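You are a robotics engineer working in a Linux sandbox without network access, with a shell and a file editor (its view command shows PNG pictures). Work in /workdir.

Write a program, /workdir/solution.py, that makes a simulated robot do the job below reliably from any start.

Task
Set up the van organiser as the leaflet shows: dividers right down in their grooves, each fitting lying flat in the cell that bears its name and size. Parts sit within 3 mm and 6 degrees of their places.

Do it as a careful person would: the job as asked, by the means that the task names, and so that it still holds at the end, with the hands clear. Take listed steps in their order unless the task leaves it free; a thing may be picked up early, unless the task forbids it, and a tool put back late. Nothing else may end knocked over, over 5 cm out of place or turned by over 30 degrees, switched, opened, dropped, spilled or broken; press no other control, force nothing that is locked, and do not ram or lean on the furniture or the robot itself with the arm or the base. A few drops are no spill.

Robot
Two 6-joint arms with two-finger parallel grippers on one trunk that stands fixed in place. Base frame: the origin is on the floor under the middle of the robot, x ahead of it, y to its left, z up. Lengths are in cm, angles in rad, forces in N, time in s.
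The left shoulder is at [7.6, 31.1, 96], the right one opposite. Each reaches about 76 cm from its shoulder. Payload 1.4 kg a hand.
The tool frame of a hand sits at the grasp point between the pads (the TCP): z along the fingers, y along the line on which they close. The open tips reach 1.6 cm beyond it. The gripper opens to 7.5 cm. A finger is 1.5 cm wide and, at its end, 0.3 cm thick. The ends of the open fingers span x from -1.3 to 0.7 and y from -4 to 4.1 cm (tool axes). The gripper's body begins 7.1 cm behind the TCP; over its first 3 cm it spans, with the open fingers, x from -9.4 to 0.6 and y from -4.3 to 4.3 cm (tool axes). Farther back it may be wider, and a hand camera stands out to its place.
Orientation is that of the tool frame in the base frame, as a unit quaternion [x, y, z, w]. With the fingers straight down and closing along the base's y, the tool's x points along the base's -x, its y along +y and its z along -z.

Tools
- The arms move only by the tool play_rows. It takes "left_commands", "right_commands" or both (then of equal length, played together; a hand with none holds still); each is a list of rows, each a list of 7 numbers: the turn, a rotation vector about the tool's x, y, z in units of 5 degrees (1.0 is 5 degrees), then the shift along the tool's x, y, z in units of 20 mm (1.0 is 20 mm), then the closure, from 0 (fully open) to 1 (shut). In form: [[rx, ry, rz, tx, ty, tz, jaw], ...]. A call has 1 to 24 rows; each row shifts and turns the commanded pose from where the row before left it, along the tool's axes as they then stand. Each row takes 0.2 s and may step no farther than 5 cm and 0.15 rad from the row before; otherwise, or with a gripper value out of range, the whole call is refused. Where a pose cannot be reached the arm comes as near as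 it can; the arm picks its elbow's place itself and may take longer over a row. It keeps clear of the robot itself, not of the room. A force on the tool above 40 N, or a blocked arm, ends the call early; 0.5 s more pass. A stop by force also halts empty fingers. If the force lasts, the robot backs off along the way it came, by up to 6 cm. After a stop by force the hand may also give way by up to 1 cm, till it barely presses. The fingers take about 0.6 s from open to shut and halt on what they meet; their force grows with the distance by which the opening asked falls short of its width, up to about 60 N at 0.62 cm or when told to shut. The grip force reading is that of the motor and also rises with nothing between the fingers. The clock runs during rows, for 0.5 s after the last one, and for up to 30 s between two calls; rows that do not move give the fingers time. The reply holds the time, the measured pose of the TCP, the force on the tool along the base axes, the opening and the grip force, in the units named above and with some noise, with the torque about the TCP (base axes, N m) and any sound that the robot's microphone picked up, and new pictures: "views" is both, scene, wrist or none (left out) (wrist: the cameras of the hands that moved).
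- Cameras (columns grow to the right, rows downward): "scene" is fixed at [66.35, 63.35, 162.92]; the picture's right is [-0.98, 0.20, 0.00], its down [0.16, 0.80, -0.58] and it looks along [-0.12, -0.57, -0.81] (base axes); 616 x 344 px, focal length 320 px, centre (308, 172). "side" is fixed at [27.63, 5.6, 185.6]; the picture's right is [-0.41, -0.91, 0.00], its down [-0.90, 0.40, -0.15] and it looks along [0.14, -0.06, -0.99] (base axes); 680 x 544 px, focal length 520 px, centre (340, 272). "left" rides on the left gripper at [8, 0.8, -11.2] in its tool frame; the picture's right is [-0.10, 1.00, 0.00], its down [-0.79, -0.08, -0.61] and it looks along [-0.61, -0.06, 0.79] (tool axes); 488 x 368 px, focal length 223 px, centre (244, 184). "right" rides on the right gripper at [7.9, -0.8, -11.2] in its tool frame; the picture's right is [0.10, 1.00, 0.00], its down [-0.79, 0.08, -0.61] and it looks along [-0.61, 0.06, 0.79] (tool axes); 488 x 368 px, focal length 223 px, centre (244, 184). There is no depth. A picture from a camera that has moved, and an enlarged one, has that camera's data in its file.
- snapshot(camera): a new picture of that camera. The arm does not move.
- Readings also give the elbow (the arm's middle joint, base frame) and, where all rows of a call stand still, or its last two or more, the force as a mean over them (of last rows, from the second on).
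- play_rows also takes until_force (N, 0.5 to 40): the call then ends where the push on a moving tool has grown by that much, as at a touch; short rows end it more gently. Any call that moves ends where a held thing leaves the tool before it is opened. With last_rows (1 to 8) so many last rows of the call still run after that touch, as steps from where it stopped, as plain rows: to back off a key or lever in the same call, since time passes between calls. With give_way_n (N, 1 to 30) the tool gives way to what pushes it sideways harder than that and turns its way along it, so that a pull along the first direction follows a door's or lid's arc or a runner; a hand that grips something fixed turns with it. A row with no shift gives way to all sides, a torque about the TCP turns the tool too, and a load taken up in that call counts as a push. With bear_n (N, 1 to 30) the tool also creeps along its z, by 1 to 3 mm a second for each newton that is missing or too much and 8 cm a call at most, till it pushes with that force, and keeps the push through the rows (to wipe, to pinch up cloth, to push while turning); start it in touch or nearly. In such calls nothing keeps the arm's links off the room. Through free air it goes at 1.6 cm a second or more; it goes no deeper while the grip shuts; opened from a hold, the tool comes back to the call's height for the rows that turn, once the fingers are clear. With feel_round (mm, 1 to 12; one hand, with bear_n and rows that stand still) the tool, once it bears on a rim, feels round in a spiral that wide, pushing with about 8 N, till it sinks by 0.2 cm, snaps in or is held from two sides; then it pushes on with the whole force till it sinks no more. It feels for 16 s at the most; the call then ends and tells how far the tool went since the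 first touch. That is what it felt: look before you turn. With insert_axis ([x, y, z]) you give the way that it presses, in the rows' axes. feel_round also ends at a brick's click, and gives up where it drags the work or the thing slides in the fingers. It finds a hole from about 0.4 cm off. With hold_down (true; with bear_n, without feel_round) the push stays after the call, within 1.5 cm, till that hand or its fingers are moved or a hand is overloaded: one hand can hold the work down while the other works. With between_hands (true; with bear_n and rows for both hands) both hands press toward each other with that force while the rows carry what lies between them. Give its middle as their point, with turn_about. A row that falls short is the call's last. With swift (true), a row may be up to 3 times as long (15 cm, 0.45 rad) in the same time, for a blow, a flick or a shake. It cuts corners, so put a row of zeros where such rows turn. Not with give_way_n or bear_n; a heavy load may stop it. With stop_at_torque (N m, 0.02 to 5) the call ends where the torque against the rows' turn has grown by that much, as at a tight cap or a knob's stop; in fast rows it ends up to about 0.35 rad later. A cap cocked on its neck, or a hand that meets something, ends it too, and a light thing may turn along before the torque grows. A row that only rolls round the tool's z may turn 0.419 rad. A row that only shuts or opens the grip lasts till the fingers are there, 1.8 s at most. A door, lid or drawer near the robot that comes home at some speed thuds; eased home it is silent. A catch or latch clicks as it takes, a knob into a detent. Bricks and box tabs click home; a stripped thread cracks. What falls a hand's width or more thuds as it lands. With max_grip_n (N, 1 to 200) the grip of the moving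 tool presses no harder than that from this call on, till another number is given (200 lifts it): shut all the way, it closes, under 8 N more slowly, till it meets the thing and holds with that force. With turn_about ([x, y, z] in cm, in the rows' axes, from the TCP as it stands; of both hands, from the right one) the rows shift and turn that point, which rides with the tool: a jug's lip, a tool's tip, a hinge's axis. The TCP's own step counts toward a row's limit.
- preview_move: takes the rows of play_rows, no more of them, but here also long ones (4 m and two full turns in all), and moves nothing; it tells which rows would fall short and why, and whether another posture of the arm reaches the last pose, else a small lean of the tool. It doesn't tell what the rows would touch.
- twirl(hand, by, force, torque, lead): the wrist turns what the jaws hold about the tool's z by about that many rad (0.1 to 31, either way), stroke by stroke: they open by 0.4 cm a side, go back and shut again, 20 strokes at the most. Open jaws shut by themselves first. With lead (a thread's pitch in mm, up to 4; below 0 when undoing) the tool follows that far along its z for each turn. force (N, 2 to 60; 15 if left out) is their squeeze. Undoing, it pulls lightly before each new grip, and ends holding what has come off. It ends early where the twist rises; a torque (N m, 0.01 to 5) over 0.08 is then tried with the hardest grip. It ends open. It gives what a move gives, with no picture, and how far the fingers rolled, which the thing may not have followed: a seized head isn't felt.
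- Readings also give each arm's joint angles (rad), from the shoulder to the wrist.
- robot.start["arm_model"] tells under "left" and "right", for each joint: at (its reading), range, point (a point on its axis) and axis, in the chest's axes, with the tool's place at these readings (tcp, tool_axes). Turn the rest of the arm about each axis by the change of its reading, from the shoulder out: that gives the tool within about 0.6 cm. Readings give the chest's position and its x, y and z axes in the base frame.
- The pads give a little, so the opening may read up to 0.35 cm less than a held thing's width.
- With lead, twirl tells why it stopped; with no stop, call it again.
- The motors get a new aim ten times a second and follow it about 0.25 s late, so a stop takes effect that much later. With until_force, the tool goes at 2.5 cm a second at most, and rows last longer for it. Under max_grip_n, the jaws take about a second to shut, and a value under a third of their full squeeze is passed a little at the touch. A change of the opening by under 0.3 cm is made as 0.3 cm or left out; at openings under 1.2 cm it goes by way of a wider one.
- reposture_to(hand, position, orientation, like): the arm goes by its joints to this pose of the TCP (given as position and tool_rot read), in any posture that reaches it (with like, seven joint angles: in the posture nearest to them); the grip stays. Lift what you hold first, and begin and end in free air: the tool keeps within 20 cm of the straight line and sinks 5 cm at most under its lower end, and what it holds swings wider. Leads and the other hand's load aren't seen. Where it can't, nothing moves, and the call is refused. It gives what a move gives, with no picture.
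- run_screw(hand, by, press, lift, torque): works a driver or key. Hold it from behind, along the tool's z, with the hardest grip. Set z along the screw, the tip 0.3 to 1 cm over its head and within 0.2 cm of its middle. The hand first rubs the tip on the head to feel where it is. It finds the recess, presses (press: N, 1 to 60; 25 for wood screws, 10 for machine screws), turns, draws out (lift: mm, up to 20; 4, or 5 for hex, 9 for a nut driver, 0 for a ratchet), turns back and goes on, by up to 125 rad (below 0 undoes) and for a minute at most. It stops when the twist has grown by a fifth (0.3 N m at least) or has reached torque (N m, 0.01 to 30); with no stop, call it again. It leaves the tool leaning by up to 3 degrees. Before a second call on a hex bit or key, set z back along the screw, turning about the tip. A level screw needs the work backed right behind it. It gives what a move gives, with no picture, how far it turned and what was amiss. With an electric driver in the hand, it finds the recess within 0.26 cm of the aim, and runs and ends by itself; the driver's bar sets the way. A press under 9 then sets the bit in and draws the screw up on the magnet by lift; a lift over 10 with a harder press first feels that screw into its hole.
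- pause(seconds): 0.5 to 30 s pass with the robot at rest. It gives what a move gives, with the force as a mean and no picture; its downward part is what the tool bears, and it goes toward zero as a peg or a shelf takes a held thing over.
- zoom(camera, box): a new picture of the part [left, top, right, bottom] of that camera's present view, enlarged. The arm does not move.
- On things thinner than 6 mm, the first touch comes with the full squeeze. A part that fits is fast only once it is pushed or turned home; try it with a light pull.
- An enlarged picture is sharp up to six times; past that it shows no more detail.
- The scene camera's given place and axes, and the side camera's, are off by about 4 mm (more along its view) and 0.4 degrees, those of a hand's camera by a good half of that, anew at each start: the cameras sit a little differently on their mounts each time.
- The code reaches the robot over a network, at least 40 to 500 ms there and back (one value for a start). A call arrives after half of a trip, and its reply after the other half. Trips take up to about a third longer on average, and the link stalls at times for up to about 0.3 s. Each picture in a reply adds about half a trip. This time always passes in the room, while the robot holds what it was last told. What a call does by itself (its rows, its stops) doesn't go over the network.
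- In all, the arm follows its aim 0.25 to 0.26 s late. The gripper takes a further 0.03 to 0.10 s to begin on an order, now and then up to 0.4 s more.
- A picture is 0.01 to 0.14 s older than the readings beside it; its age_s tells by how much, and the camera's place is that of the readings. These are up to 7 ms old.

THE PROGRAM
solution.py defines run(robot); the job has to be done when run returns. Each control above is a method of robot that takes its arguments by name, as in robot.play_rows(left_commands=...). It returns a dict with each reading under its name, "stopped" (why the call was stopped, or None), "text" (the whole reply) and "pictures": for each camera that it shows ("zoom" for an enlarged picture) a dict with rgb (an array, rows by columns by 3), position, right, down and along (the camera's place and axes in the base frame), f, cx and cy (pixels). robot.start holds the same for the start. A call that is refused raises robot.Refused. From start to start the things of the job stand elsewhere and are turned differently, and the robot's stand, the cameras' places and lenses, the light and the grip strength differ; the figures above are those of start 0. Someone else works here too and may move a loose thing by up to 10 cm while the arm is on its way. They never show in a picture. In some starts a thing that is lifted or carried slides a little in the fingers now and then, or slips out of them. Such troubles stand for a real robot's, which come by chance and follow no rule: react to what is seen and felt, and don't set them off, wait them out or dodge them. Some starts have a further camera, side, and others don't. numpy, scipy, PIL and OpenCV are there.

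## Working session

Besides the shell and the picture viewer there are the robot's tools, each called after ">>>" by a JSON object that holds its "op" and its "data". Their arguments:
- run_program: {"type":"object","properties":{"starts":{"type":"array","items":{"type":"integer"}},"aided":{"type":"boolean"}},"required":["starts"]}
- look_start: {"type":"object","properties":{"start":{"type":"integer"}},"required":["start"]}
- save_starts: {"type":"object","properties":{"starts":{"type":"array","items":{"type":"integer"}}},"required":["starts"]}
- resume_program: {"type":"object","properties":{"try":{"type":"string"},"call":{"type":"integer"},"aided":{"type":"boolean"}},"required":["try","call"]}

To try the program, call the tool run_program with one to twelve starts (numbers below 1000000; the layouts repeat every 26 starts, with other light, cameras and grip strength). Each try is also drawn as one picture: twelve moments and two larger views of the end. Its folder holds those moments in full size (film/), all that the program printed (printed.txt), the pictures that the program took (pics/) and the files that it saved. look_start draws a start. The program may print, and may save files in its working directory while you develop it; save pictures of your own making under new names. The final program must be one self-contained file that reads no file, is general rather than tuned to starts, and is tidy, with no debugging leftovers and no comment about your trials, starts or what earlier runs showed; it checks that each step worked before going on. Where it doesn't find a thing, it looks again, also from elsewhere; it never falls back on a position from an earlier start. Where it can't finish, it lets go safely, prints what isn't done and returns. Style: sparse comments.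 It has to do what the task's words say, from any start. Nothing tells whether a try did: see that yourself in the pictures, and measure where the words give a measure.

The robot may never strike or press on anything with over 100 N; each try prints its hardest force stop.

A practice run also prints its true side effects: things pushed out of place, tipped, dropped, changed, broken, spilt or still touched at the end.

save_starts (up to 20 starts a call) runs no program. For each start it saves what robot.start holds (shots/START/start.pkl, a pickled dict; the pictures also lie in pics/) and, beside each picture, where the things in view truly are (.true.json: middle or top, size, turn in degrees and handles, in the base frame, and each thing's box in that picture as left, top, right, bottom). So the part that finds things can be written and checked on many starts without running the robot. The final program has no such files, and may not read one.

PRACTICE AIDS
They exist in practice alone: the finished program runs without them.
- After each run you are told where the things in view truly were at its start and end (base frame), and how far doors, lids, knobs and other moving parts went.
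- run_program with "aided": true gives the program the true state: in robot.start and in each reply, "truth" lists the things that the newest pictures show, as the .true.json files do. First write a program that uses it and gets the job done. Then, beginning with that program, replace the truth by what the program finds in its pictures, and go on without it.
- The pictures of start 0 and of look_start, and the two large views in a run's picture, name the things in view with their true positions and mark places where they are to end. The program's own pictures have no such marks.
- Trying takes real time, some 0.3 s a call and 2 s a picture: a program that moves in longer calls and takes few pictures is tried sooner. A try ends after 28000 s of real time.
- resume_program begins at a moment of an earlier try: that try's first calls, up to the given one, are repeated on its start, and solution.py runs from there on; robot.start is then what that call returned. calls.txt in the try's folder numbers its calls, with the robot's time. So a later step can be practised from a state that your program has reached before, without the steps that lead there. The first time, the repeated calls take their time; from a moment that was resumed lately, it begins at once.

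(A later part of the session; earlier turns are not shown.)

```bash
cd /workdir && cat src/c_arm.py src/f_plan.py
```

```text
from b_things import *  #DEV

# ---------------------------------------------------------------- one arm

class Calibration:
    """Where the tool truly is for given joint readings, learnt from pictures of the tray."""

    # Base in the tray's frame, camera mount, joint zeros, backlash, sag.
    SPREAD = np.r_[[1.5] * 3, rad([0.4, 0.4, 3]), [0.25] * 3, [rad(0.25)] * 3,
                   [rad(2.5)] * 6, [rad(0.06)] * 6, [rad(0.4)] * 3]
    USUAL = np.r_[np.zeros(18), rad([-0.15, -0.07, -0.01, -0.08, -0.17, -0.13, 0.1, 0.15, 0.4])]

    def __init__(self, side, base, mount):
        self.side, self.base0, self.mount0 = side, base, mount
        self.params = self.USUAL
        self.sights = []
        self.local = None

    @property
    def mount(self):
        return self.mount0 @ twist(self.params[6:12])

    @staticmethod
    def offsets(p, q, lean):
        a = np.sin(np.cumsum(q[..., 1:4], -1) - [0, BEND, 0]) * [0.7, 0.6, 0.3]
        load = np.cumsum(a[..., ::-1], -1)[..., ::-1] - [1.0, 0.7, 0.1]
        return p[..., 12:18] + p[..., 18:24] * lean + (p[..., 24:27] * load) @ np.eye(6)[1:4]

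    def offset(self, q, lean):
        d = self.offsets(self.params, q, lean)
        if self.local:
            d = d + self.local[1] * np.exp(-dot(q - self.local[0], q - self.local[0]) / 0.2)[..., None]
        return d

    def shortfall(self, T):
        """By how much a stretched arm falls short, near where that was last seen."""
        if not self.local:
            return 0
        off = T[..., :3, 3] - forward(self.local[0], self.side)[:3, 3]
        return self.local[2] * np.exp(-dot(off, off) / 150)[..., None]

    def tool(self, q, lean=0):
        T = forward(q + self.offset(q, lean), self.side)
        return self.base0 @ twist(self.params[:6]) @ moved(T, self.shortfall(T))

    def joints(self, T, lean=0):
        T = inv(self.base0 @ twist(self.params[:6])) @ T
        q = inverse(moved(T, -self.shortfall(T)), self.side)
        return q - self.offset(q - self.params[12:18], lean)

    def cameras(self, p, q, lean):
        tool = forward(q + self.offsets(p, q, lean), self.side)
        return self.base0 @ twist(p[..., :6]) @ tool @ self.mount0 @ twist(p[..., 6:12])

    def learn(self, q, lean, camera, covariance):
        self.sights.append((q, lean, camera, covariance))
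        q, lean, camera, covariance = map(np.array, zip(*self.sights))
        steps = np.r_[np.zeros((1, len(self.SPREAD))), np.diag(self.SPREAD) * 1e-3]
        weight, out = np.ones(len(q)), radial(-self.side * q[:, 0])[0] * 0.9 * stretch(q)[:, None]
        for _ in range(3):
            miss = untwist(inv(camera) @ self.cameras((self.params + steps)[:, None], q, lean))
            J = np.moveaxis(miss[1:] - miss[0], 0, -1) * 1e3
            play = np.dstack([J[..., 12:18] / self.SPREAD[12:18] * rad(0.12), J[..., :3] @ out[..., None] / self.SPREAD[0]])
            trust = np.linalg.inv(covariance + play @ np.swapaxes(play, 1, 2))
            W = trust * weight[:, None, None]
            H = np.einsum('nia,nij,njb->ab', J, W, J, optimize=True) + np.eye(len(self.SPREAD))
            step = -np.linalg.solve(H, np.einsum('nia,nij,nj->a', J, W, miss[0]) + (self.params - self.USUAL) / self.SPREAD)
            self.params = self.params + step * self.SPREAD
            rest = miss[0] + J @ step
            weight = 1 / (1 + np.einsum('ni,nij,nj->n', rest, trust, rest) / 30)
        pull = trust[-1] @ rest[-1]
        given = -play[-1].T @ pull
        self.local = q[-1], rad(0.12) * given[:6], out[-1] * given[6]
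        return pull


class Arm:
    """Moves in joint space and leads each joint by as much as its friction holds it back."""

    def __init__(self, robot, name, base):
        self.robot, self.name = robot, name
        self.side = 1 if name == 'left' else -1
        self.closure = 0.0
        self.load, self.grip, self.astray = None, None, False
        self.lag = rad([[-0.3, -2.1, -0.9, -1.3, -1.1, -0.9], [0.3, 1.4, 0.9, 1.15, 1.1, 0.9]])
        self.lean = np.zeros(6)
        self.q = None
        self.read(robot.start)
        self.aim = self.q
        mount = inv(forward(self.q, self.side)) @ camera_pose(robot.start['pictures'][name])
        self.model = Calibration(self.side, base, mount)

    def read(self, reply):
        R = Rotation.from_quat(reply[self.name + '_tool_rot']).as_matrix()
        q = inverse(frame(R, reply[self.name + '_position']), self.side)
        if self.q is not None:
            self.lean = np.clip(self.lean + (q - self.q) / rad(0.25), -1, 1)
        self.q, self.width, self.reply = q, reply[self.name + '_gripper_width'], reply

    @property
    def tool(self):
        return self.model.tool(self.q, self.lean)

    @property
    def shoulder(self):
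        return apply(self.model.base0, np.array([[6, 30 * self.side, 96]]))[0]

    @property
    def holding(self):
        return self.load is not None and self.width > 0.06

    def solids(self):
        """The hand and the forearm."""
        tool, half = self.tool, self.width / 2
        boxes = [[[x0, -half - y, z0], [x1, half + y, z1]] for x0, x1, y, z0, z1 in HAND_BOXES]
        wrist = apply(tool, np.array([[-4.4, 0, -16.6]]))[0]
        elbow = apply(self.model.base0, np.array([self.reply[self.name + '_elbow']]))[0]
        x = unit(elbow - wrist)
        y = unit(np.cross(EZ, x))
        forearm = Solid(frame(np.c_[x, y, np.cross(x, y)], (wrist + elbow) / 2), (norm(elbow - wrist) / 2, 6, 6), True)
        return [forearm] + [Solid.upright(box).placed(tool) for box in (*boxes, *BODY_BOXES)]

    def balls(self):
        """The hand and its load, in the tool's frame."""
        if not self.load:
            return hand_balls(max(self.width, 7.5 * (1 - self.closure)), self.side)
        load = self.load.balls
        return np.r_[hand_balls(self.width, self.side), np.c_[apply(self.grip, load[:, :3]), load[:, 3]]]

    def joints(self, T):
        return self.model.joints(T, self.lean)

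    def take(self, part, grip):
        self.load, self.grip = part, grip
        self.carry()

    def carry(self):
        if self.load:
            self.load.pose = self.tool @ self.grip

    def send(self, aims, rest=1, **options):
        """Plays rows through the given joint aims."""
        rows, marks, pose = [], [], forward(self.aim, self.side)
        for aim in np.clip(np.reshape(aims, (-1, 6)), LIMITS[:, 0] + 0.004, LIMITS[:, 1] - 0.004):
            far, turn = gap(pose, forward(aim, self.side))
            count = int(max(far / 4.2, turn / 0.13)) + 1
            marks += list(np.linspace(self.aim, aim, count + 1)[1:])
            for goal in forward(np.array(marks[-count:]), self.side):
                d = untwist(inv(pose) @ goal)
                rows.append([*map(float, np.r_[np.degrees(d[3:]) / 5, d[:3] / 2]), self.closure])
                pose = goal
            self.aim = aim
        rows += [[0.0] * 6 + [self.closure]] * rest
        marks += [self.aim] * rest
        for i in range(0, len(rows), 24):
            reply = self.robot.play_rows(**{self.name + '_commands': rows[i:i + 24]}, **options)
            self.read(reply)
            self.carry()
            mark, short = marks[i:i + 24][-1], any('out of reach' in key for key in reply)
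            if reply['stopped'] or short: dbg('STOP', self.name, reply['stopped'], repr(reply['text'][:900]), self.q, mark)  #DBG
            if reply['stopped'] or short:
                self.reset(self.q + self.lag.mean(0))
                if reply['stopped'] or (len(rows) > rest and np.abs(mark - self.q).max() > 0.1):
                    raise Trouble('the arm was stopped')
            if self.load and not self.holding:
                dbg('LOST', self.name, repr(reply['text'][:900]))  #DBG
                self.aim = mark
                raise Trouble(f'the {self.load.name} has slipped out')

    def reset(self, aim):
        """Rows count from the pose last commanded, so after a stop that pose is set anew."""
        pose = forward(aim, self.side)
        try:
            self.read(self.robot.reposture_to(hand=self.name, position=pose[:3, 3].tolist(), like=np.insert(aim, 2, 0).tolist(),
                                              orientation=Rotation.from_matrix(pose[:3, :3]).as_quat().tolist()))
            self.astray = False
        except self.robot.Refused as refusal:
            dbg('REFUSED', refusal)  #DBG
            self.astray = True
        self.aim = aim

    def follow(self, path, free=True, **options):
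        """Goes through the joint readings in path, one to a row."""
        path = np.vstack([self.q, path])
        middle, half = self.lag.mean(0), (self.lag[1] - self.lag[0]) / 2
        push = np.clip((self.aim - self.q - middle) / half, -1, 1)
        aims = []
        for a, b in zip(path, path[1:]):
            new = np.clip(push + (b - a) / rad(0.06), -1, 1)
            if not aims and np.abs(new - push).max() > 0.5:
                aims.append(a + middle + half * np.clip(new, np.minimum(push, -0.7), np.maximum(push, 0.7)))
            push = new
            aims.append(b + middle + half * push)
        self.send(aims, **options)
        if free:
            lag = self.aim - self.q
            for k, sign in enumerate((-1, 1)):
                went = (sign * (self.q - path[0]) > rad(0.4)) & (sign * push > 0.99)
                self.lag[k] += 0.4 * went * (1 - stretch(self.q) ** 0.4) * np.clip(lag - self.lag[k], -rad(1), rad(1))

    def line(self, goal, step=1.0, **options):
        start = self.tool
        far, turn = gap(start, goal)
        count = int(max(far, turn * 20) / step) + 1
        self.follow(self.joints(between(start, goal, np.arange(1, count + 1) / count)), **options)

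    def swing(self, q, **options):
        far, turn = gap(forward(self.q, self.side), forward(q, self.side))
        count = int(max(far / 2.6, turn / 0.09, np.abs(q - self.q).max() / 0.1)) + 3
        t = (1 - np.cos(np.pi * np.arange(1, count + 1) / count)) / 2
        self.follow(self.q + t[:, None] * (q - self.q), **options)
        if self.astray:
            self.reset(self.aim)

    def open_to(self, width, rest=2, **options):
        self.closure = float(np.clip(1 - width / 7.5, 0, 1))
        self.send([], rest, **options)

    def nudge(self, goal, point, slack, limit):
        """One small correction of the tool's point towards goal, by as few joints as will do.

        slack is the error that does not matter: along x, y, z and about them. True if no more than that was left.
        """
        poses = self.model.tool(self.q + np.r_[np.zeros((1, 6)), np.eye(6) * 1e-4], self.lean)
        miss = np.c_[apply(goal, point[None]) - apply(poses, point[None])[:, 0],
                     rotvec(goal[:3, :3] @ np.swapaxes(poses[:, :3, :3], 1, 2))] / slack
        if np.abs(miss[0]).max() < 1:
            return True
        if norm(miss[0, :3] * slack[:3]) > limit or norm(miss[0, 3:] * slack[3:]) > limit / 12:
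            dbg('MET', self.name, miss[0] * slack, self.q, np.degrees(self.aim - self.q), self.reply[self.name + '_wrist_force'])  #DBG
            raise Trouble('the hand met something')
        J = (miss[0] - miss[1:]).T / 1e-4
        sets = np.array(list(itertools.product((0, 1), repeat=6))[1:])
        A = J * sets[:, None]
        At = np.swapaxes(A, 1, 2)
        dq = np.linalg.solve(At @ A + np.eye(6) * 100, (At @ miss[0])[..., None])[..., 0]
        scatter = ((J * rad(0.17)) ** 2).sum(0)
        cost = ((miss[0] - dq @ J.T) ** 2).sum(1) + sets @ (0.6 * scatter + 0.03)
        cost += 1e3 * (joint_room(self.q + dq) < 0.005)
        best = cost.argmin()
        dq, used = dq[best], sets[best] > 0
        band = self.lag.mean(0) + np.outer([-0.4, 0.4], self.lag[1] - self.lag[0])
        lag = np.where(used, dq + np.where(dq > 0, self.lag[1], self.lag[0]), np.clip(self.aim - self.q, *band))
        stuck = used & (np.sign(dq) * (self.aim - self.q - lag) > -rad(0.1))
        lag = np.where(stuck, self.aim - self.q + np.sign(dq) * rad(0.12), lag)
        self.send([self.q + lag], 0)
        return False

    def settle(self, goal, point=np.zeros(3), slack=(0.1, 0.1, 0.15, 0.03, 0.03, 0.02), tries=10, limit=2.2):
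        return any(self.nudge(goal, point, np.array(slack), limit) for _ in range(tries))


def camera_pose(picture):
    U, _, V = np.linalg.svd(np.c_[picture['right'], picture['down'], picture['along']])
    return frame(U @ V, picture['position'])

from b_things import *  #DEV

# ---------------------------------------------------------------- planning

LIFT = 5.0


def grasp_costs(arm, grasps, pose, solids, spare=0.05, overlap=0.0):
    """The cost of each grasp on a part at this pose; infinite where the hand can't be there."""
    tools = pose @ grasps.pose
    back = moved(tools, 2.0 * grasps.away @ pose[:3, :3].T)
    q = arm.joints(tools)
    room, cost = joint_room(q), np.full(len(tools), np.inf)
    ok = np.nonzero(room > spare)[0]
    if len(ok):
        room[ok] = np.minimum(room[ok], joint_room(arm.joints(moved(tools[ok], EZ * (LIFT + 0.5)))))
        ok, free = ok[room[ok] > spare], np.ones(len(tools))
        for poses, play in ((tools, PLAY), (back, PLAY), (tools, PLAY / 4)):
            free[ok] = np.minimum(free[ok], clearance(solids, poses[ok], hand_balls(grasps.span[ok] + play, arm.side), 1.0))
            ok = ok[free[ok] > -overlap]
        cost[ok] = 5 * np.exp(-free[ok] / 0.2) + 3 * np.exp(-room[ok] / 0.09) + 5 * stretch(q[ok]) ** 0.6
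    return cost


class Move:
    def __init__(self, cost=np.inf, arm=None, grasp=None, place=None):
        self.cost, self.arm, self.grasp, self.place = cost, arm, grasp, place


def cheapest(cost, count):
    best = np.argsort(cost)[:count]
    return best[np.isfinite(np.take(cost, best))]


def plan_move(arms, part, target, solids, stages, direct, avoid):
    """The next move of a part: to its target if one grasp will do, else to the best of the stages on the way."""
    g = part.grasps
    first = {arm: g.cost + avoid(arm, g) + grasp_costs(arm, g, part.pose, solids) for arm in arms}
    last = {arm: g.cost + grasp_costs(arm, g, target, solids) for arm in arms}
    best = Move()
    for arm, turn in itertools.product(arms * direct, part.turns):
        i = cheapest(first[arm], 8000 // len(part.turns))
        cost = first[arm][i] + grasp_costs(arm, g[i], target @ turn, solids)
        if len(i) and cost.min() < best.cost:
            best = Move(cost.min(), arm, g[i[cost.argmin()]], target @ turn)
    if best.cost < 4.5:
        return best
    picks = {arm: varied(g, first[arm]) for arm in arms}
    puts = {arm: varied(g, last[arm]) for arm in arms}
    for stage in stages:
        def options(choice, costs):
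            for arm, turn in itertools.product(arms, part.turns):
                i = choice[arm]
                if len(i):
                    cost = costs[arm][i] + grasp_costs(arm, g[i], stage @ turn, solids)
                    yield Move(cost.min(), arm, g[i[cost.argmin()]], stage @ turn)

        move = min(options(picks, first), key=lambda m: m.cost, default=Move())
        if move.cost + 2 < best.cost:
            move.cost += 1 + min([30] + [m.cost for m in options(puts, last)])
            best = min(best, move, key=lambda m: m.cost)
    return best


def add_grasps(arms, part, solids, rng):
    """More grasps for a fitting that is hard to get at, bred from the best of many."""
    g = part.sample_grasps(rng, 40000, bold=True)
    for step in 0.1 * 0.7 ** np.arange(7):
        cost = g.cost + np.min([grasp_costs(arm, g, part.pose, solids, -0.15, 0.5) for arm in arms], 0)
        best = g[varied(g, cost)]
        if len(best.cost):
            part.grasps += best
            genes = np.repeat(best.genes, 100, 0)
            g = best + part.make_grasps(genes + rng.normal(0, step, genes.shape) * (part.BOLD[1] - part.BOLD[0]))


def varied(grasps, cost, count=40):
    """Cheap grasps that differ from one another."""
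    chosen, cost = [], cost.copy()
    while len(chosen) < count and np.isfinite(cost.min()):
        i = cost.argmin()
        chosen.append(i)
        unlike = norm(grasps.pose[:, :3, :3] - grasps.pose[i, :3, :3], axis=(1, 2))
        cost += 1.5 * np.exp(-unlike / 0.4)
        cost[i] = np.inf
    return np.array(chosen, int)


def free_places(part, solids, arms, tray, rng, count=70):
    """Places where a fitting can lie for a while, those that both hands reach well first."""
    x, y = grid(np.arange(-14.5, 8, 1.0), np.arange(-38, 39, 1.0))
    outside = (np.abs(x) > HALF_X + 2) | (np.abs(y) > HALF_Y + 2)
    spots = np.c_[x, y, 0 * x][outside]
    cells = apply(tray, np.array([[-ROW, -y, FLOOR] for y, _ in CELLS.values()]))
    spots = np.r_[spots[rng.integers(len(spots), size=1500)], np.repeat(cells, 25, 0)]
    R = rot(np.outer(rng.integers(24, size=len(spots)) * np.pi / 12, EZ))
    poses = frame(R, spots + EZ * part.radius - R @ part.middle)
    standing = [s for s in solids if s.bounds[1, 2] > FLOOR + 0.05]
    room = clearance(standing, poses, part.balls)
    poses = poses[(room > 0.6) & (poses[:, 0, 3] > BOARD[0, 0] + (6 if part.kind == 'coupling' else 1.8))]
    far = np.max([norm(poses[:, :2, 3] - arm.shoulder[:2], axis=1) for arm in arms], 0)
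    near = np.min([norm(poses[:, :2, 3] - arm.shoulder[:2], axis=1) for arm in arms], 0)
    order = np.argsort(np.where(np.arange(len(far)) % 3, far, near + 15) + rng.normal(0, 4, len(far)))
    return poses[order[:count]]


def plan_handover(giver, taker, solids, rng, count=6000):
    """Joints at which one hand holds a divider upright in the air, within easy reach of the other."""
    yaw, tilt = rng.normal(0, 0.5, count) + np.pi * rng.integers(2, size=count), rng.normal(0, 0.25, count)
    R = rot(np.outer(yaw, EZ)) @ rot(np.outer(tilt, EX))
    poses = frame(R, rng.uniform((-13, -22, 11), (2, 22, 19), (count, 3)))
    tools = poses @ inv(giver.grip)
    q = giver.joints(tools)
    reach = np.max([joint_room(taker.joints(poses @ frame(tool_turn(flip, 0.25), 5 * EZ))) for flip in (0, np.pi)], 0)
    cost = 4 * np.exp(-joint_room(q) / 0.2) + 4 * np.exp(-reach / 0.2) + 4 * tilt ** 2 + 0.08 * poses[:, 2, 3]
    cost += 2 * giver.side * tools[:, 1, 2]
    ok = cheapest(np.where(np.minimum(joint_room(q), reach) > 0.1, cost, np.inf), 500)
    ok = ok[clearance(solids, tools[ok], hand_balls(7.5, giver.side), 3.0) > 2.5] if len(ok) else ok
    return q[ok[0]] if len(ok) else None


def viewpoint(arm, point, distance, solids, unlike=(), side_wanted=EZ):
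    """Joints from which the camera looks at a point, if possible from another side than the eyes in unlike."""
    slant, side, roll, ahead = grid(rad(np.arange(4, 62, 8)), rad(np.arange(0, 360, 30)), rad(np.arange(0, 360, 20)),
                                    (0.25, 0.42))
    way = np.c_[np.sin(slant) * np.cos(side), np.sin(slant) * np.sin(side), np.cos(slant)]
    R = rot(np.cross(EZ, way) * (slant / np.sin(slant))[:, None]) @ rot(np.outer(roll, EZ)) @ DOWN
    tools = frame(R @ rot(np.outer(-ahead, EX)), point + distance * way) @ inv(arm.model.mount)
    q = arm.joints(tools)
    cost = 6 * (1 - way @ side_wanted) + 0.1 * norm(q - arm.q, axis=1) + 0.6 * (1 + tools[:, 2, 2]) - ahead + 0.1 * q[:, 5] ** 2
    cost += 8 * stretch(q) + sum(1.5 * np.exp(-(norm(way - unit(eye - point), axis=1) / 0.4) ** 2) for eye in unlike)
    ok = cheapest(np.where(joint_room(q) > 0.08, cost, np.inf), 900)
    ok = ok[clearance(solids, tools[ok], hand_balls(7.5, arm.side), 3.0) > 2.9] if len(ok) else ok
    return q[ok[0]] if len(ok) else None


def route(arm, goal, solids):
    """Joint poses by way of which the hand and its load get to the goal, with the more room the farther from the ends."""
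    def spare(stops):
        path = arm.model.tool(np.vstack([np.linspace(a, b, 40) for a, b in zip([arm.q, *stops], stops)]))
        room = clearance(solids, path, arm.balls(), 2.5)
        way = np.r_[0, np.cumsum(norm(np.diff(path[:, :3, 3], axis=0), axis=1))]
        wanted = np.minimum(room[0] + 0.12 * way, room[-1] + 0.12 * (way[-1] - way)).clip(None, 2.5) - 0.25
        return (room - wanted).min() - 9 * (room.min() < min(room[0] - 0.25, room[-1] - 0.25, 0.3))

    best = spare([goal]), [goal]
    tools = arm.model.tool(np.array([arm.q, goal]))
    for up, back in ((3, 0), (6, 0), (4, 6), (8, 6), (10, 0), (10, 12), (5, 14), (14, 8)):
        if best[0] > 0:
            break
        inward = unit((arm.shoulder - tools[:, :3, 3]) * [1, 1, 0])
        via = np.clip(arm.joints(moved(tools, EZ * up + back * inward)), LIMITS[:, 0] + 0.08, LIMITS[:, 1] - 0.08)
        for stops in ([via[0], goal], [via[1], goal], [*via, goal]):
            least = spare(stops)
            if least > min(best[0] + 0.05, 0) and best[0] <= 0:
                best = least, stops
    if best[0] < -0.3: dbg('TIGHT route', best[0], tools[:, :3, 3].ravel())  #DBG
    if best[0] < -9:
        raise Trouble('no free way for the hand')
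    return best[1]
```

```bash
cd /workdir && cat src/h_job.py
```

```text
from g_look import *  #DEV

# ---------------------------------------------------------------- the job

PATIENCE = 7000  # seconds


class Job(Bench):
    def opening(self, arm, tool, away, width, part):
        """As wide as the fingers can open here with room to spare."""
        tools = moved(tool, np.outer((0, 1, 2), away))
        rooms = [clearance(self.solids(part), tools, hand_balls(width + play, arm.side), 0.3).min() + 0.01 * play
                 for play in (PLAY, 1.4, 2.0)]
        return min(7.5, width + (PLAY, 1.4, 2.0)[np.argmax(rooms)])

    def home_in(self, arm, part, edgewise):
        """Corrects the pose of a part that the hand is about to take."""
        view, others = self.look_closely(arm, part), self.solids(part)
        if part.kind == 'divider':
            pose, share = fit_part(part, part.pose, [view], others, YELLOW, FACE_ON if edgewise else EDGE_ON)
        else:
            pose, share = best_fit(fit_part(part, part.pose, [view], others, s, NUDGED) for s in (FINE, ROUGH[2:] + FINE))
        note('home', view, part, pose, share, others)  #DBG
        if share < part.PROOF - 0.1:
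            raise Trouble(f'the {part.name} has gone')
        self.correct(part, pose)

    def pick(self, part, move):
        arm, grasp, planned = move.arm, move.grasp, part.pose
        tips = apply(grasp.pose, 1.2 * EZ[None])
        edgewise = part.kind == 'divider' and grasp.width > 1

        def stance(back, up=0):
            """The planned grasp, following the part's place and heading but not its slant."""
            turn = rot(EZ * rotvec(part.pose[:3, :3] @ planned[:3, :3].T)[2]) @ planned[:3, :3]
            R = turn @ grasp.pose[:3, :3]
            return frame(R, apply(part.pose, tips)[0] - 1.2 * R[:, 2] + back * turn @ grasp.away + up * EZ)

        self.use(arm)
        width = self.opening(arm, stance(0), planned[:3, :3] @ grasp.away, grasp.span, part)
        arm.closure = 1 - width / 7.5
        self.travel(arm, arm.joints(stance(2.5, 2.5)))
        for back in (2.5, 0):
            self.home_in(arm, part, edgewise)
            room = clearance(self.solids(part), stance(0)[None], hand_balls(width, arm.side))[0]
            if room < -0.2 or gap(planned, part.pose)[1] > 0.15 or joint_room(arm.joints(stance(0))) < 0.01:
                raise Trouble(f'the {part.name} lies differently')
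            arm.line(stance(back), 0.7)
            arm.settle(stance(back), EZ, tries=4 if back else 6)
        there = arm.settle(stance(0), EZ, (0.3, 0.3, 0.25, 0.05, 0.05, 0.04), 6)
        dbg('    at', (untwist(inv(stance(0)) @ arm.tool) * [10, 10, 10, 57, 57, 57]).round(1), there, arm.q)  #DBG
        if not there and (np.abs(arm.tool - stance(0))[:3, 3] > (0.8, 0.8, 0.45)).any():
            raise Trouble('the hand met something')
        if edgewise:
            arm.settle(stance(0), EZ, (0.15, 0.15, 0.2, 0.012, 0.012, 0.03), 6)
            arm.line(stance(-0.7), 0.25, free=False)
            dbg('    pressed', (untwist(inv(stance(0)) @ arm.tool) * [10, 10, 10, 57, 57, 57]).round(1), arm.reply[arm.name + '_wrist_force'])  #DBG
        arm.open_to(0, max_grip_n=25 if edgewise else 200)
        dbg('    shut', arm.width, grasp.width, (untwist(inv(stance(0)) @ arm.tool) * [10, 10, 10, 57, 57, 57]).round(1))  #DBG
        if not max(0.07, grasp.width - 0.5) < arm.width < grasp.width + (0.04 if grasp.width < 3 else 0.3):
            arm.open_to(width)
            raise Trouble(f'the {part.name} was missed')
        grip = inv(arm.tool) @ part.pose @ frame(p=tips[0]) @ flat(0, 0, 0, grasp.skew) @ frame(p=-tips[0])
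        arm.take(part, moved(grip, -EY * apply(grip, tips * (part.kind != 'coupling'))[0, 1]))
        giver, low = self.other(arm), arm.tool
        if giver.load:
            giver.load = None
            giver.open_to(giver.width + 2)
            giver.line(giver.tool @ flat(0, 0, -5))
            self.use(arm)
        self.rise(arm)
        if part.kind == 'divider' and self.in_tray(planned) and planned[2, 3] < RIM:
            self.look(arm)
            if self.tray_lost:
                arm.line(low, 0.5, free=False)
                raise Trouble('the divider is stuck in the tray')

    def rise(self, arm):
        """Straight up, till the fingers and what they hold are over the tray's rim."""
        part = arm.load
        lowest = min(s.bounds[0, 2] for s in part.solids(part.pose)) if part else arm.tool[2, 3] - 1.6
        if lowest < FLOOR + LIFT:
            arm.line(moved(arm.tool, EZ * max(1.5, FLOOR + LIFT - lowest)))

    def fit_held(self, arm, views, tries):
        """The first good fit of the held part by ever wider searches, or else the best."""
        part = arm.load
        pose, share, others = part.pose, 0.0, self.solids(part)
        for stages, spread in tries:
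            if share < part.PROOF + 0.12:
                fit = fit_part(part, part.pose, views, others, stages, spread, inv(arm.grip) @ flat(0, 0, 1.2))
                pose, share = fit if fit[1] > share + 0.1 else (pose, share)
        for view in views: note('grip', view, part, pose, share, others)  #DBG
        return pose, share

    def check_grip(self, arm):
        """Whether the hand's own camera shows the fitting about where it was in the fingers."""
        part = arm.load
        pose, share = self.fit_held(arm, [self.look_closely(arm, part)], [(FINE, GRIPPED / 2), (FINE, GRIPPED)])
        if share > part.PROOF:
            arm.take(part, inv(arm.tool) @ pose)
        return share > part.PROOF

    def check_from_side(self, arm):
        """Sees with the other hand how the part sits in the fingers."""
        part = arm.load
        if part.kind == 'divider':
            self.look(arm)
            views, tries = [], [(stages + YELLOW[2:], IN_PLANE) for stages in ([], ROUGH)]
        else:
            views, tries = [self.look_closely(arm, part)], [(FINE, GRIPPED), (ROUGH + FINE, 3 * GRIPPED), (2 * ROUGH + FINE, SWUNG)]
        views.append(self.look_closely(self.other(arm), part, guide=False))
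        pose, share = self.fit_held(arm, views, tries)
        if share > part.PROOF - 0.1:
            arm.take(part, inv(arm.tool) @ pose)

    def lay(self, arm, part, place, careful):
        def stance(up):
            return moved(place() @ inv(arm.grip), up * EZ)

        arm.line(stance(0.9), 0.7)
        if not self.check_grip(arm) and careful:
            raise Trouble(f'the {part.name} has slid in the fingers')
        arm.line(stance(0.1), 0.5)
        arm.settle(stance(0.04), apply(arm.grip, part.middle[None])[0], (0.06, 0.06, 0.08, 0.03, 0.03, 0.02))
        dbg('    down', (untwist(inv(place()) @ part.pose) * [10, 10, 10, 57, 57, 57]).round(1), arm.reply[arm.name + '_wrist_force'])  #DBG
        if part.pose[2, 3] > place()[2, 3] + 0.6:
            raise Trouble(f'the {part.name} does not go down')

    def slot(self, arm, part, place):
        """The near corner goes in first and up to its wall, so that the far corner clears the other wall."""
        near = -np.sign(place()[:3, 0] @ self.tray[:3, 0])
        corners = Divider.HALF * [[near, 0, -1], [-near, 0, -1]]

        def stance(depth, shift, lean):
            turn = frame(rot(EY * near * rad(lean)), corners[0] + [near * shift, 0, RIM - FLOOR - depth])
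            return place() @ turn @ flat(*-corners[0]) @ inv(arm.grip)

        arm.line(stance(-0.5, -0.2, 5), 0.5)
        self.check_from_side(arm)
        point = apply(arm.grip, corners)[0]
        arm.settle(stance(-0.3, -0.2, 5), point, (0.08, 0.06, 0.15, 0.03, 0.012, 0.012))
        for depth, shift, lean, tries in ((0.4, -0.2, 5, 2), (0.42, 0.12, 5, 2), (1.3, 0.18, 5, 0), (2.3, 0.2, 0, 0)):
            goal = stance(depth, shift, lean)
            arm.line(goal, 0.3, free=False)
            arm.settle(goal, point, (0.12, 0.15, 0.12, 0.04, 0.02, 0.02), tries, limit=1.2)
            arm.settle(goal, point, (0.24, 0.22, 0.35, 0.04, 0.03, 0.02), 3 * (depth < 2), limit=1.2)
            short = apply(arm.tool, point[None])[0] - apply(goal, point[None])[0]
            dbg('    slot', depth, (short * 10).round(1), (untwist(inv(goal) @ arm.tool)[3:] * 57).round(1), arm.reply[arm.name + '_wrist_force'], truly(self, arm))  #DBG
            if depth < 2 and (short[2] > 0.7 or abs(short[1]) > 0.4):
                raise Trouble('the divider is not in its groove')
        self.check_from_side(arm)
        ends = apply(inv(place()) @ part.pose, corners) - corners
        dbg('    ends', ends.ravel() * 10)  #DBG
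        if np.abs(ends[:, 1]).max() > 0.3 or ends[:, 2].max() > 2.6:
            raise Trouble('the divider is not in its groove')

    def stages(self, part, cells=True):
        """Places where a part can wait."""
        if part.kind != 'divider':
            places = free_places(part, self.solids(part), self.arms, self.tray, self.rng)
            elsewhere = norm(places[:, :2, 3] - part.pose[:2, 3], axis=1) > 5 * bool(part.failed)
            return [place for place in places[elsewhere] if cells or not self.in_tray(place)]
        places = self.tray @ np.array([groove(-1, y) for y in SPARE_GROOVES])
        return places[clearance(self.shapes(self.parts, part), places, part.balls) > 0.5]

    def place_for_grip(self, arm, grasp, places):
        """The best of the places for the held part as it sits in the fingers, or None."""
        part = arm.load
        held = Grasps(inv(arm.grip)[None], grasp.away[None], np.array([grasp.width - 0.4]), 0)
        options = [place @ turn for place in places for turn in part.turns]
        solids = self.solids(part)
        best = cheapest([grasp_costs(arm, held, moved(place, 0.15 * EZ), solids, 0.01)[0] for place in options], 1)
        return options[best[0]] if len(best) else None

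    def place(self, part, move):
        """Sets the held part down as planned or, if that won't work, wherever it can wait."""
        arm, spot, tray = move.arm, move.place, move.tray

        def place():
            return self.tray @ inv(tray) @ spot if self.in_tray(spot) else spot

        for attempt in range(7):
            try:
                self.find_tray([arm])
                if attempt > 3 or self.place_for_grip(arm, move.grasp, [place()]) is None:
                    spare = self.place_for_grip(arm, move.grasp, self.stages(part))
                    spot, tray = (spot, tray) if spare is None else (spare, self.tray)
                    self.use(arm)
                self.travel(arm, arm.joints(moved(place() @ inv(arm.grip), (LIFT + 0.3) * EZ)))
                in_view = part.kind != 'divider' and self.check_grip(arm)
                if part.kind == 'coupling' or not in_view:
                    side = unit(EZ - 1.1 * arm.side * self.tray[:3, 1])
                    self.aim([self.other(arm)], part.pose[:3, 3] - 1.8 * EZ, (29, 33, 38, 25), side=side)
                    self.check_from_side(arm)
                if self.place_for_grip(arm, move.grasp, [place()]) is None and attempt < 2:
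                    raise Trouble(f'the {part.name} has slid in the fingers')
                self.slot(arm, part, place) if part.kind == 'divider' else self.lay(arm, part, place, in_view and attempt < 1)
                break
            except Trouble as trouble:
                dbg('TROUBLE placing', part.name, trouble)  #DBG
                if not arm.holding:
                    raise trouble
                self.rise(arm)
        else:
            raise Trouble(f'the {part.name} could not be set down')
        away = place()[:3, :3] @ move.grasp.away
        arm.load, part.pose = None, place()
        if part.kind != 'divider':
            arm.open_to(arm.width + 0.4, rest=5)  # a gap so small that nothing rolls away
        arm.open_to(self.opening(arm, arm.tool, away, move.grasp.width, part))
        arm.line(moved(arm.tool, 2.5 * away), 0.7)
        self.rise(arm)

    def let_go(self):
        """Lowers whatever is held till it touches, opens and brings the hands up."""
        for arm in self.arms:
            with contextlib.suppress(Trouble):
                if arm.holding:
                    steps = moved(arm.tool, -np.outer(np.arange(0.25, 25, 0.25), EZ))
                    free = clearance(self.solids(arm.load), steps, arm.balls()) > 0
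                    arm.line(steps[free.argmin()], 0.5, free=False)
            with contextlib.suppress(Trouble):
                if arm.load:
                    if not arm.holding:
                        self.lose(arm.load)
                    arm.load = None
                    arm.open_to(arm.width + PLAY)
                self.rise(arm)

    def hold_out(self, part):
        """Takes a fallen divider in any way and holds it upright in the air. Returns the hand that is to take it over."""
        g, solids = part.makeshift, self.solids(part)
        costs = np.array([g.cost + self.wariness(part, arm, g) + grasp_costs(arm, g, part.pose, solids) for arm in self.arms])
        if not np.isfinite(costs.min()):
            raise Trouble('the hands cannot get at the divider')
        k, i = np.unravel_index(costs.argmin(), costs.shape)
        giver, taker = self.arms[k], self.arms[1 - k]
        dbg('PUT hold out', giver.name, costs.min(), part.pose[:3, 3], part.pose[:3, 1], g[i].width, g[i].pose[:3, 3], g[i].pose[:3, 2])  #DBG
        part.failed.append((giver, g[i].pose))
        self.pick(part, Move(arm=giver, grasp=g[i]))
        q = plan_handover(giver, taker, self.obstacles(giver), self.rng)
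        if q is None:
            raise Trouble('the divider cannot be handed over')
        self.travel(giver, q)
        if not self.inspect(part):
            raise Trouble('the divider has slid in the fingers')
        return taker

    def wariness(self, part, arm, grasps):
        """The added cost of grasps like those that have failed, and of those in the other hand's way."""
        cost = sum(4 * np.exp(-norm(grasps.pose[:, :3, :3] - pose[:3, :3], axis=(1, 2)) / 0.4)
                   for failed, pose in part.failed if failed is arm)
        for back in (0, 3) * bool(self.other(arm).load):
            tools = part.pose @ moved(grasps.pose, back * grasps.away)
            room = clearance(self.other(arm).solids(), tools, hand_balls(2.2, arm.side))
            cost = cost + np.where(room > 0.1, 2 * np.exp(-np.abs(room) / 0.5), np.inf)
        return cost

    def shift(self, part, direct=True):
        """One pick and place, towards the part's target."""
        def plan(arms):
            return plan_move(arms, part, self.tray @ part.target, self.solids(part), self.stages(part, direct), direct,
                             functools.partial(self.wariness, part))

        move = plan(self.arms)
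        if part.kind == 'divider' and move.arm is None:
            move = plan([self.hold_out(part)])
        elif part.kind != 'divider' and move.cost > 10:
            add_grasps(self.arms, part, self.solids(part), self.rng)
            move = plan(self.arms)
        part.hemmed_in = move.arm is None
        if part.hemmed_in:
            raise Trouble(f'the hands cannot get at the {part.name}')
        move.tray = self.tray
        dbg('PUT', part.name, move.arm.name, round(move.cost, 1), 'from', part.pose[:3, 3].round(1), 'to', move.place[:3, 3].round(1), 'w', move.grasp.width, 'skew', round(float(move.grasp.skew), 2), 'gc', round(float(move.grasp.cost), 1), 'z', (part.pose @ move.grasp.pose)[:3, 2], max(a.reply['clock'] for a in self.arms))  #DBG
        part.failed.append((move.arm, move.grasp.pose))
        self.pick(part, move)
        self.place(part, move)
        part.failed.pop()

    def in_the_way(self, part):
        """A stray part that lies in this one's place or, where the hands can't get at this one, beside it."""
        for other in self.parts:
            if other is not part and other.pose is not None and not self.in_place(other):
                at_target, beside = clearance(self.shapes([other]), np.array([self.tray @ part.target, part.pose]), part.balls, 9)
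                if at_target < -0.1 or (part.hemmed_in and other.kind != 'divider' and beside < 4):
                    part.hemmed_in = False
                    return other
        return None

    def in_place(self, part, share=1.0):
        """Whether a part is within that share of the allowed error."""
        if part.pose is None:
            return False
        targets = self.tray @ part.target @ part.turns
        target = targets[gap(targets, part.pose)[1].argmin()]
        off = apply(inv(target) @ part.pose, part.middle[None])[0] - part.middle
        return norm(off) < 0.3 * share and gap(target, part.pose)[1] < rad(6) * share

    def locate(self, part):
        if self.clock > PATIENCE:
            raise Hopeless('it is taking too long')
        self.find_tray(self.arms)
        return (part.pose is not None and self.inspect(part)) or self.search(part)

    def set_aside(self, part):
        for _ in range(3):
            try:
                return self.locate(part) and self.shift(part, direct=False)
            except Trouble as trouble:
                dbg('TROUBLE', part.name, trouble)  #DBG
                self.let_go()

    def is_done(self, part, share):
        """Whether a part is seen in its place. One that seems only just off gets a second look."""
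        return any(self.locate(part) and self.in_place(part, share) for k in range(2) if k == 0 or self.in_place(part, 2.2))

    def put(self, part, share):
        """Looks and moves by turns till the part is seen in its place. Returns how many moves it began."""
        for moves in range(9):
            try:
                if self.is_done(part, share if moves < 3 else 0.87) or part.pose is None or moves == 8:
                    dbg('DONE', part.name, moves, self.clock)  #DBG
                    break
                other = self.in_the_way(part)
                self.set_aside(other) if other else self.shift(part)
            except Trouble as trouble:
                dbg('TROUBLE', part.name, trouble)  #DBG
                self.let_go()
        return moves

    def work(self):
        self.survey()
        for part in self.fittings:
            with contextlib.suppress(Trouble):
                if part.kind == 'coupling' and self.locate(part) and abs(part.pose[2, 0]) > 0.1:
                    self.set_aside(part)
        for share in (0.7, 0.87, 0.87, 0.87):
            dbg('ROUND')  #DBG
            if not sum(self.put(part, share) for part in self.parts):
                break

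    def finish(self):
        self.let_go()
        for arm in self.arms:
            with contextlib.suppress(Trouble):
                self.park(arm)
        left = [part.name for part in self.parts if not self.in_place(part)]
        print('Not in place: ' + ', '.join(left) if left else 'All dividers and fittings are in place.')


def run(robot):
    job = Job(robot)
    try:
        job.work()
    except Exception as trouble:
        import traceback; dbg('CRASH', traceback.format_exc())  #DBG
        print(f'Stopped: {trouble}.')
    job.finish()
```

```bash
cd /workdir && cat src/g_look.py
```

```text
from e_find import *  #DEV
from f_plan import *  #DEV

# ---------------------------------------------------------------- getting about and looking

class Bench:
    """The two arms, what they have seen and how they get about."""

    def __init__(self, robot):
        self.robot, self.rng = robot, np.random.default_rng(0)
        pictures = robot.start['pictures']
        tray = rough_tray([View(p, camera_pose(p)) for name, p in pictures.items() if name in ('scene', 'side')], WORK_AREA)
        self.arms = [Arm(robot, name, inv(tray)) for name in ('left', 'right')]
        self.dividers = [Divider(groove(row, y)) for row, ys in GROOVES.items() for y in ys]
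        self.fittings = [Fitting(kind, size) for size in (22, 15) for kind in CELLS]
        self.parts = self.dividers + self.fittings
        self.fixed = [Solid.upright(box) for box in (BOARD, TABLE, NEIGHBOURS, *RAILS, *CHOCKS)]
        self.fixed.append(Solid.upright(TRUNK).placed(inv(tray)))
        self.tray, self.tray_lost, self.slide = np.eye(4), False, np.zeros(3)
        self.unseen = [Solid.upright([[-22, -56, 0], [24, 50, 5]])]
        self.leaflet = [Solid.upright([[18, -40, 0], [45, 40, 30]])]
        self.busy = None

    @property
    def clock(self):
        return max(arm.reply['clock'] for arm in self.arms)

    def other(self, arm):
        return self.arms[arm is self.arms[0]]

    @staticmethod
    def shapes(parts, but=None):
        return [s for p in parts if p is not but and p.pose is not None for s in p.solids(p.pose)]

    def solids(self, but=None):
        return self.fixed + self.leaflet + [wall.placed(self.tray) for wall in TRAY] + self.shapes(self.parts, but)

    def obstacles(self, arm):
        unseen = self.unseen * any(part.pose is None for part in self.parts)
        return self.solids(arm.load) + self.other(arm).solids() + unseen

    def in_tray(self, pose):
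        return pose is not None and (np.abs((inv(self.tray) @ pose)[:2, 3]) < (HALF_X, HALF_Y)).all()

    def shift_tray(self, tray):
        for part in self.parts:
            if self.in_tray(part.pose):
                part.pose = tray @ inv(self.tray) @ part.pose
        self.tray = tray
        for arm in self.arms:
            arm.carry()

    def park(self, arm):
        goal = inverse(frame(DOWN, (23, 48 * arm.side, 100)), arm.side)
        if np.abs(goal - arm.q).max() > 0.1:
            self.travel(arm, goal)

    def use(self, arm):
        if not self.other(arm).load:
            self.park(self.other(arm))
        self.busy = arm

    def correct(self, part, pose):
        part.pose = pose
        for arm in self.arms:
            if arm.load is part:
                arm.grip = inv(arm.tool) @ pose

    def travel(self, arm, goal):
        for q in route(arm, goal, self.obstacles(arm)):
            arm.swing(q)

    def sight(self, arm, picture):
        """The camera's pose on the tray, from the picture, or None if the tray isn't seen well enough."""
        back, sure = inv(self.tray), len(arm.model.sights) >= 4
        guess = back @ arm.tool @ arm.model.mount
        solids = [solid.placed(back) for solid in self.shapes(self.parts) + self.other(arm).solids()]
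        dump('look', arm.name, arm.q, arm.lean, arm.width, picture, solids, guess, arm.reply.get('truth'), self.slide, arm.model.base0, arm.model.mount0, bool(arm.load))  #DBG
        fit = best_tray_fit(View(picture, guess, arm.model.mount, arm.width), solids, self.rng, self.tray_lost or not sure)
        lifted = sure and np.abs(apply(guess @ inv(fit.pose), WALLS[:, 0])[:, 2]).max() > 1.5 + stretch(arm.q)
        seen = fit.good and not lifted and (fit.firm or (sure and not self.tray_lost))
        self.tray_lost = not seen and (self.tray_lost or (sure and (fit.missing or (lifted and fit.firm))))
        dbg('      look', arm.name, 'no tray' if not seen else ((fit.pose @ inv(guess) @ back @ arm.tool)[:3, 3] - (back @ arm.tool)[:3, 3]) * 10, np.array(fit[2:]), 'MISSING' * int(self.tray_lost))  #DBG
        return fit if seen else None

    def learn(self, arm, fit):
        """Shares the error of the camera's expected pose between the arm's model and the tray's place."""
        G = untwist(inv(fit.pose) @ twist(np.eye(6)[[0, 1, 5]] * 1e-4) @ fit.pose).T * 1e4
        miss = untwist(inv(self.tray @ fit.pose) @ arm.tool @ arm.model.mount)
        wide, doubt = np.diag([2, 2, 0.1]) ** 2, np.diag([0.15] * 3 + [0.004] * 3) ** 2
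        x, y, yaw = wide @ G.T @ np.linalg.solve(fit.covariance + doubt + G @ wide @ G.T, miss)
        if self.slide.any() and (np.hypot(x, y) > 0.6 + 1.5 * stretch(arm.q) or abs(yaw) > 0.025):
            dbg('SHOVED', x, y, yaw, fit.firm)  #DBG
            if not fit.firm:
                self.tray_lost = True
                return
            self.shift_tray(self.tray @ flat(x, y, 0, yaw))
        G = G * self.slide
        x, y, yaw = self.slide * (G.T @ arm.model.learn(arm.q, arm.lean, self.tray @ fit.pose, fit.covariance + G @ G.T))
        self.shift_tray(self.tray @ flat(x, y, 0, yaw))

    def look(self, arm, guide=True):
        """A picture from the hand. Only a guide corrects what is known; else the picture is posed by the tray."""
        arm.send([], 1, views='wrist')
        picture = arm.reply['pictures'][arm.name]
        fit = self.sight(arm, picture)
        if fit and guide:
            self.learn(arm, fit)
        pose = self.tray @ fit.pose if fit and not guide else arm.tool @ arm.model.mount
        view = View(picture, pose, arm.model.mount, arm.width, self.tray)
        view.screens = self.other(arm).solids()
        view.picture = picture; view.truth = arm.reply.get('truth'); view.width = arm.width; watch_truth(view.truth)  #DBG
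        return view

    def find_tray(self, arms):
        """If the tray is no longer where it was, looks for it from high up."""
        views = []
        for y in (0, 0, 14, -14):
            if self.tray_lost:
                arm = self.aim(arms, apply(self.tray, y * EY[None])[0], (37, 33, 29), [view.eye for view in views])
                views += [self.look(arm)] if arm else []
                if arm and self.tray_lost:
                    self.shift_tray(rough_tray(views, np.zeros(3)))
                    self.look(arm)
                dbg('FIND TRAY', self.tray[:3, 3], self.tray_lost)  #DBG
        if self.tray_lost:
            raise Hopeless('the tray was not found')

    def look_closely(self, arm, part, guide=True):
        """An enlarged picture of where the part is thought to be."""
        view = self.look(arm, guide)
        if self.tray_lost:
            raise Trouble('the tray has moved')
        uv = view.project(np.vstack([s.outline() for s in part.solids(part.pose)]))
        low, high = np.clip([uv.min(0), uv.max(0)], 0, view.size)
        margin = 1.3 * view.f / norm(part.pose[:3, 3] - view.eye)
        half = view.size * np.clip((((high - low) / 2 + margin) / view.size).max(), 1 / 12, 1 / 2)
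        middle = np.clip((low + high) / 2, half, view.size - half)
        reply = self.robot.zoom(camera=arm.name, box=[int(round(v)) for v in np.r_[middle - half, middle + half]])
        close = View(reply['pictures']['zoom'], view.pose, view.mount, arm.width, self.tray)
        close.screens = view.screens
        close.picture = reply['pictures']['zoom']; close.truth = view.truth; close.width = arm.width  #DBG
        return close

    def aim(self, arms, point, distances, unlike=(), side=EZ):
        """Brings the camera of the first of the arms that can to look at a point. Returns that arm, or None."""
        for arm, distance in itertools.product(arms, distances):
            q = viewpoint(arm, point, distance, self.obstacles(arm), unlike, side)
            if q is not None:
                with contextlib.suppress(Trouble):
                    self.use(arm)
                    arm.closure = 1.0
                    self.travel(arm, q)
                    return arm
        return None

    def nearest(self, point):
        return sorted(self.arms, key=lambda arm: norm(arm.shoulder - point) - 8 * (arm is self.busy))

    def calibrate(self, arm):
        """Looks at the tray from several sides till the arm's model is good."""
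        eyes = []
        for x, y, distance in ((-3, 3, 33), (-4, 8, 26), (0, -2, 28), (-5, 9, 22), (2, 6, 24), (-4, 2, 22), (0, 0, 32),
                               (-5, 12, 30), (-5, -4, 30), (0, 8, 28)):
            if len(arm.model.sights) < 6 and self.aim([arm], np.array([x, y * arm.side, 0.0]), [distance], eyes):
                eyes.append(self.look(arm).eye)
        if len(arm.model.sights) < 4:
            raise Hopeless('the tray was not found')

    def sweep(self, arm, earlier=()):
        """Pictures of this arm's half of the bench."""
        spots = (-13, 10), (-11, 35), (12, 36), (13, 22), (-2, 46), (15, 0)
        eyes = [view.eye for view in earlier]
        return [self.look(arm) for x, y in spots if self.aim([arm], np.array([x, y * arm.side, 0.0]), [31], eyes)]

    def survey(self):
        views = []
        for arm in self.arms[::-1]:
            self.calibrate(arm)
            views += self.sweep(arm)
        self.slide = np.array([0.1, 0.1, 0.005])
        foot = find_leaflet(views)
        if foot is not None:
            self.leaflet = leaflet_solids(foot)
        for divider, y in zip(self.dividers, RACK_Y):
            divider.pose = flat(RACK_X, y, Divider.HALF[2])
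        for part, pose in find_fittings(self.fittings, views, self.solids()).items():
            part.pose = pose

    def inspect(self, part):
        """Takes a close look at a part and corrects its pose; False if it isn't about there."""
        pose, share = (self.inspect_divider if part.kind == 'divider' else self.inspect_fitting)(part)
        if share < part.PROOF:
            self.lose(part)
        else:
            self.correct(part, part.upright(pose))
        return part.pose is not None

    def view_of(self, part, side=EZ):
        """A list with a close view of the part, from elsewhere than the last ones; empty if none can be had."""
        middle = apply(part.pose, part.middle[None])[0]
        arm = self.aim([arm for arm in self.nearest(middle) if not arm.load], middle, (22, 19, 27, 33), part.eyes[-2:], side)
        views = [self.look_closely(arm, part)] if arm else []
        part.eyes += [view.eye for view in views]
        return views

    def inspect_fitting(self, part):
        best = part.pose, 0.0
        for _ in range(3):
            for view in self.view_of(part) if best[1] < 0.78 else ():
                fit = refine(part, part.pose, view, self.solids(part), self.tray)
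                note('inspect', view, part, *fit, self.solids(part))  #DBG
                best = best_fit([best, fit])
                part.pose = best[0] if best[1] > part.PROOF else part.pose
        return best

    def inspect_divider(self, part):
        """Seen from both sides. A divider that is about in a groove and about down is right in it."""
        views = [view for way in (0.6, -0.6) for view in self.view_of(part, unit(EZ + way * part.pose[:3, 1] * [1, 1, 0]))]
        for view in views * int(self.in_tray(part.pose)):
            view.pose = self.tray @ inv(view.tray) @ view.pose
        others, seats = self.solids(part), self.tray @ SEATS
        far, turn = gap(seats, part.pose)
        starts = [(part.pose, s + YELLOW[:5]) for s in ([], ROUGH)] + [(part.pose, YELLOW[3:5])]
        fits = [fit_part(part, start, views, others, stages, TOPPLED) for start, stages in starts]
        for seat in seats[(far < 2.5) & (turn < 0.6)]:
            pose, share = fit_part(part, seat, views, others, YELLOW[3:5], TOPPLED / 4)
            fits.append((pose, share + 0.08))
        pose, share = best_fit(fits)
        for view in views: note('inspect', view, part, pose, share, others)  #DBG
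        if abs(pose[2, 2]) < 0.9 and not bevels_below(pose, views):
            pose = pose @ frame(rot(EX * np.pi))
        seated = (np.abs(untwist(inv(seats) @ pose)) < (0.8, 0.4, 0.25, 0.2, 0.05, 0.1)).all(1)
        return seats[seated.argmax()] if seated.any() else pose, share

    @staticmethod
    def lose(part):
        part.pose, part.last = None, part.pose[:3, 3] * [1, 1, 0]

    def search(self, part):
        """Looks for a part, first round where it last was and then all over the bench, twice."""
        views = []
        for wide in (False, True, True)[part.last is None:]:
            if wide:
                for arm in self.nearest(np.zeros(3)):
                    views += self.sweep(arm, views)
            else:
                for out in radial(np.arange(5) * 2 * np.pi / 5)[0]:
                    eyes = [view.eye for view in views]
                    arm = self.aim(self.nearest(part.last), part.last + 3 * out, (30, 25, 35), eyes, unit(EZ + 0.5 * out))
                    views += [self.look(arm)] if arm else []
            dump('search', [(v.picture, v.pose, v.mount, v.width, v.tray) for v in views], views[-1].truth, part.name, [(p.name, p.pose) for p in self.parts], self.tray, self.leaflet)  #DBG
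            if part.kind == 'divider':
                part.pose = find_stray(part, views, self.leaflet + self.shapes(self.dividers), self.solids(), self.rng)
            else:
                self.match_fittings(views)
            if part.pose is not None and self.inspect(part):
                return True
        return False

    def match_fittings(self, views):
        """Gives up the fittings whose places show empty, and finds all that are missing, large ones first."""
        for part in self.fittings:
            if part.pose is not None:
                share, weight = cover(part, part.pose, views, self.solids(part))
                dbg('    cover', part.name, share, weight)  #DBG
                if weight > 0.5 and share < -0.1:
                    self.lose(part)
        for part in sorted(self.fittings, key=area, reverse=True):
            if part.pose is None:
                alike = self.fixed[2:3] + self.leaflet + self.shapes(self.fittings)
                part.pose = find_stray(part, views, alike, self.solids(), self.rng)
```

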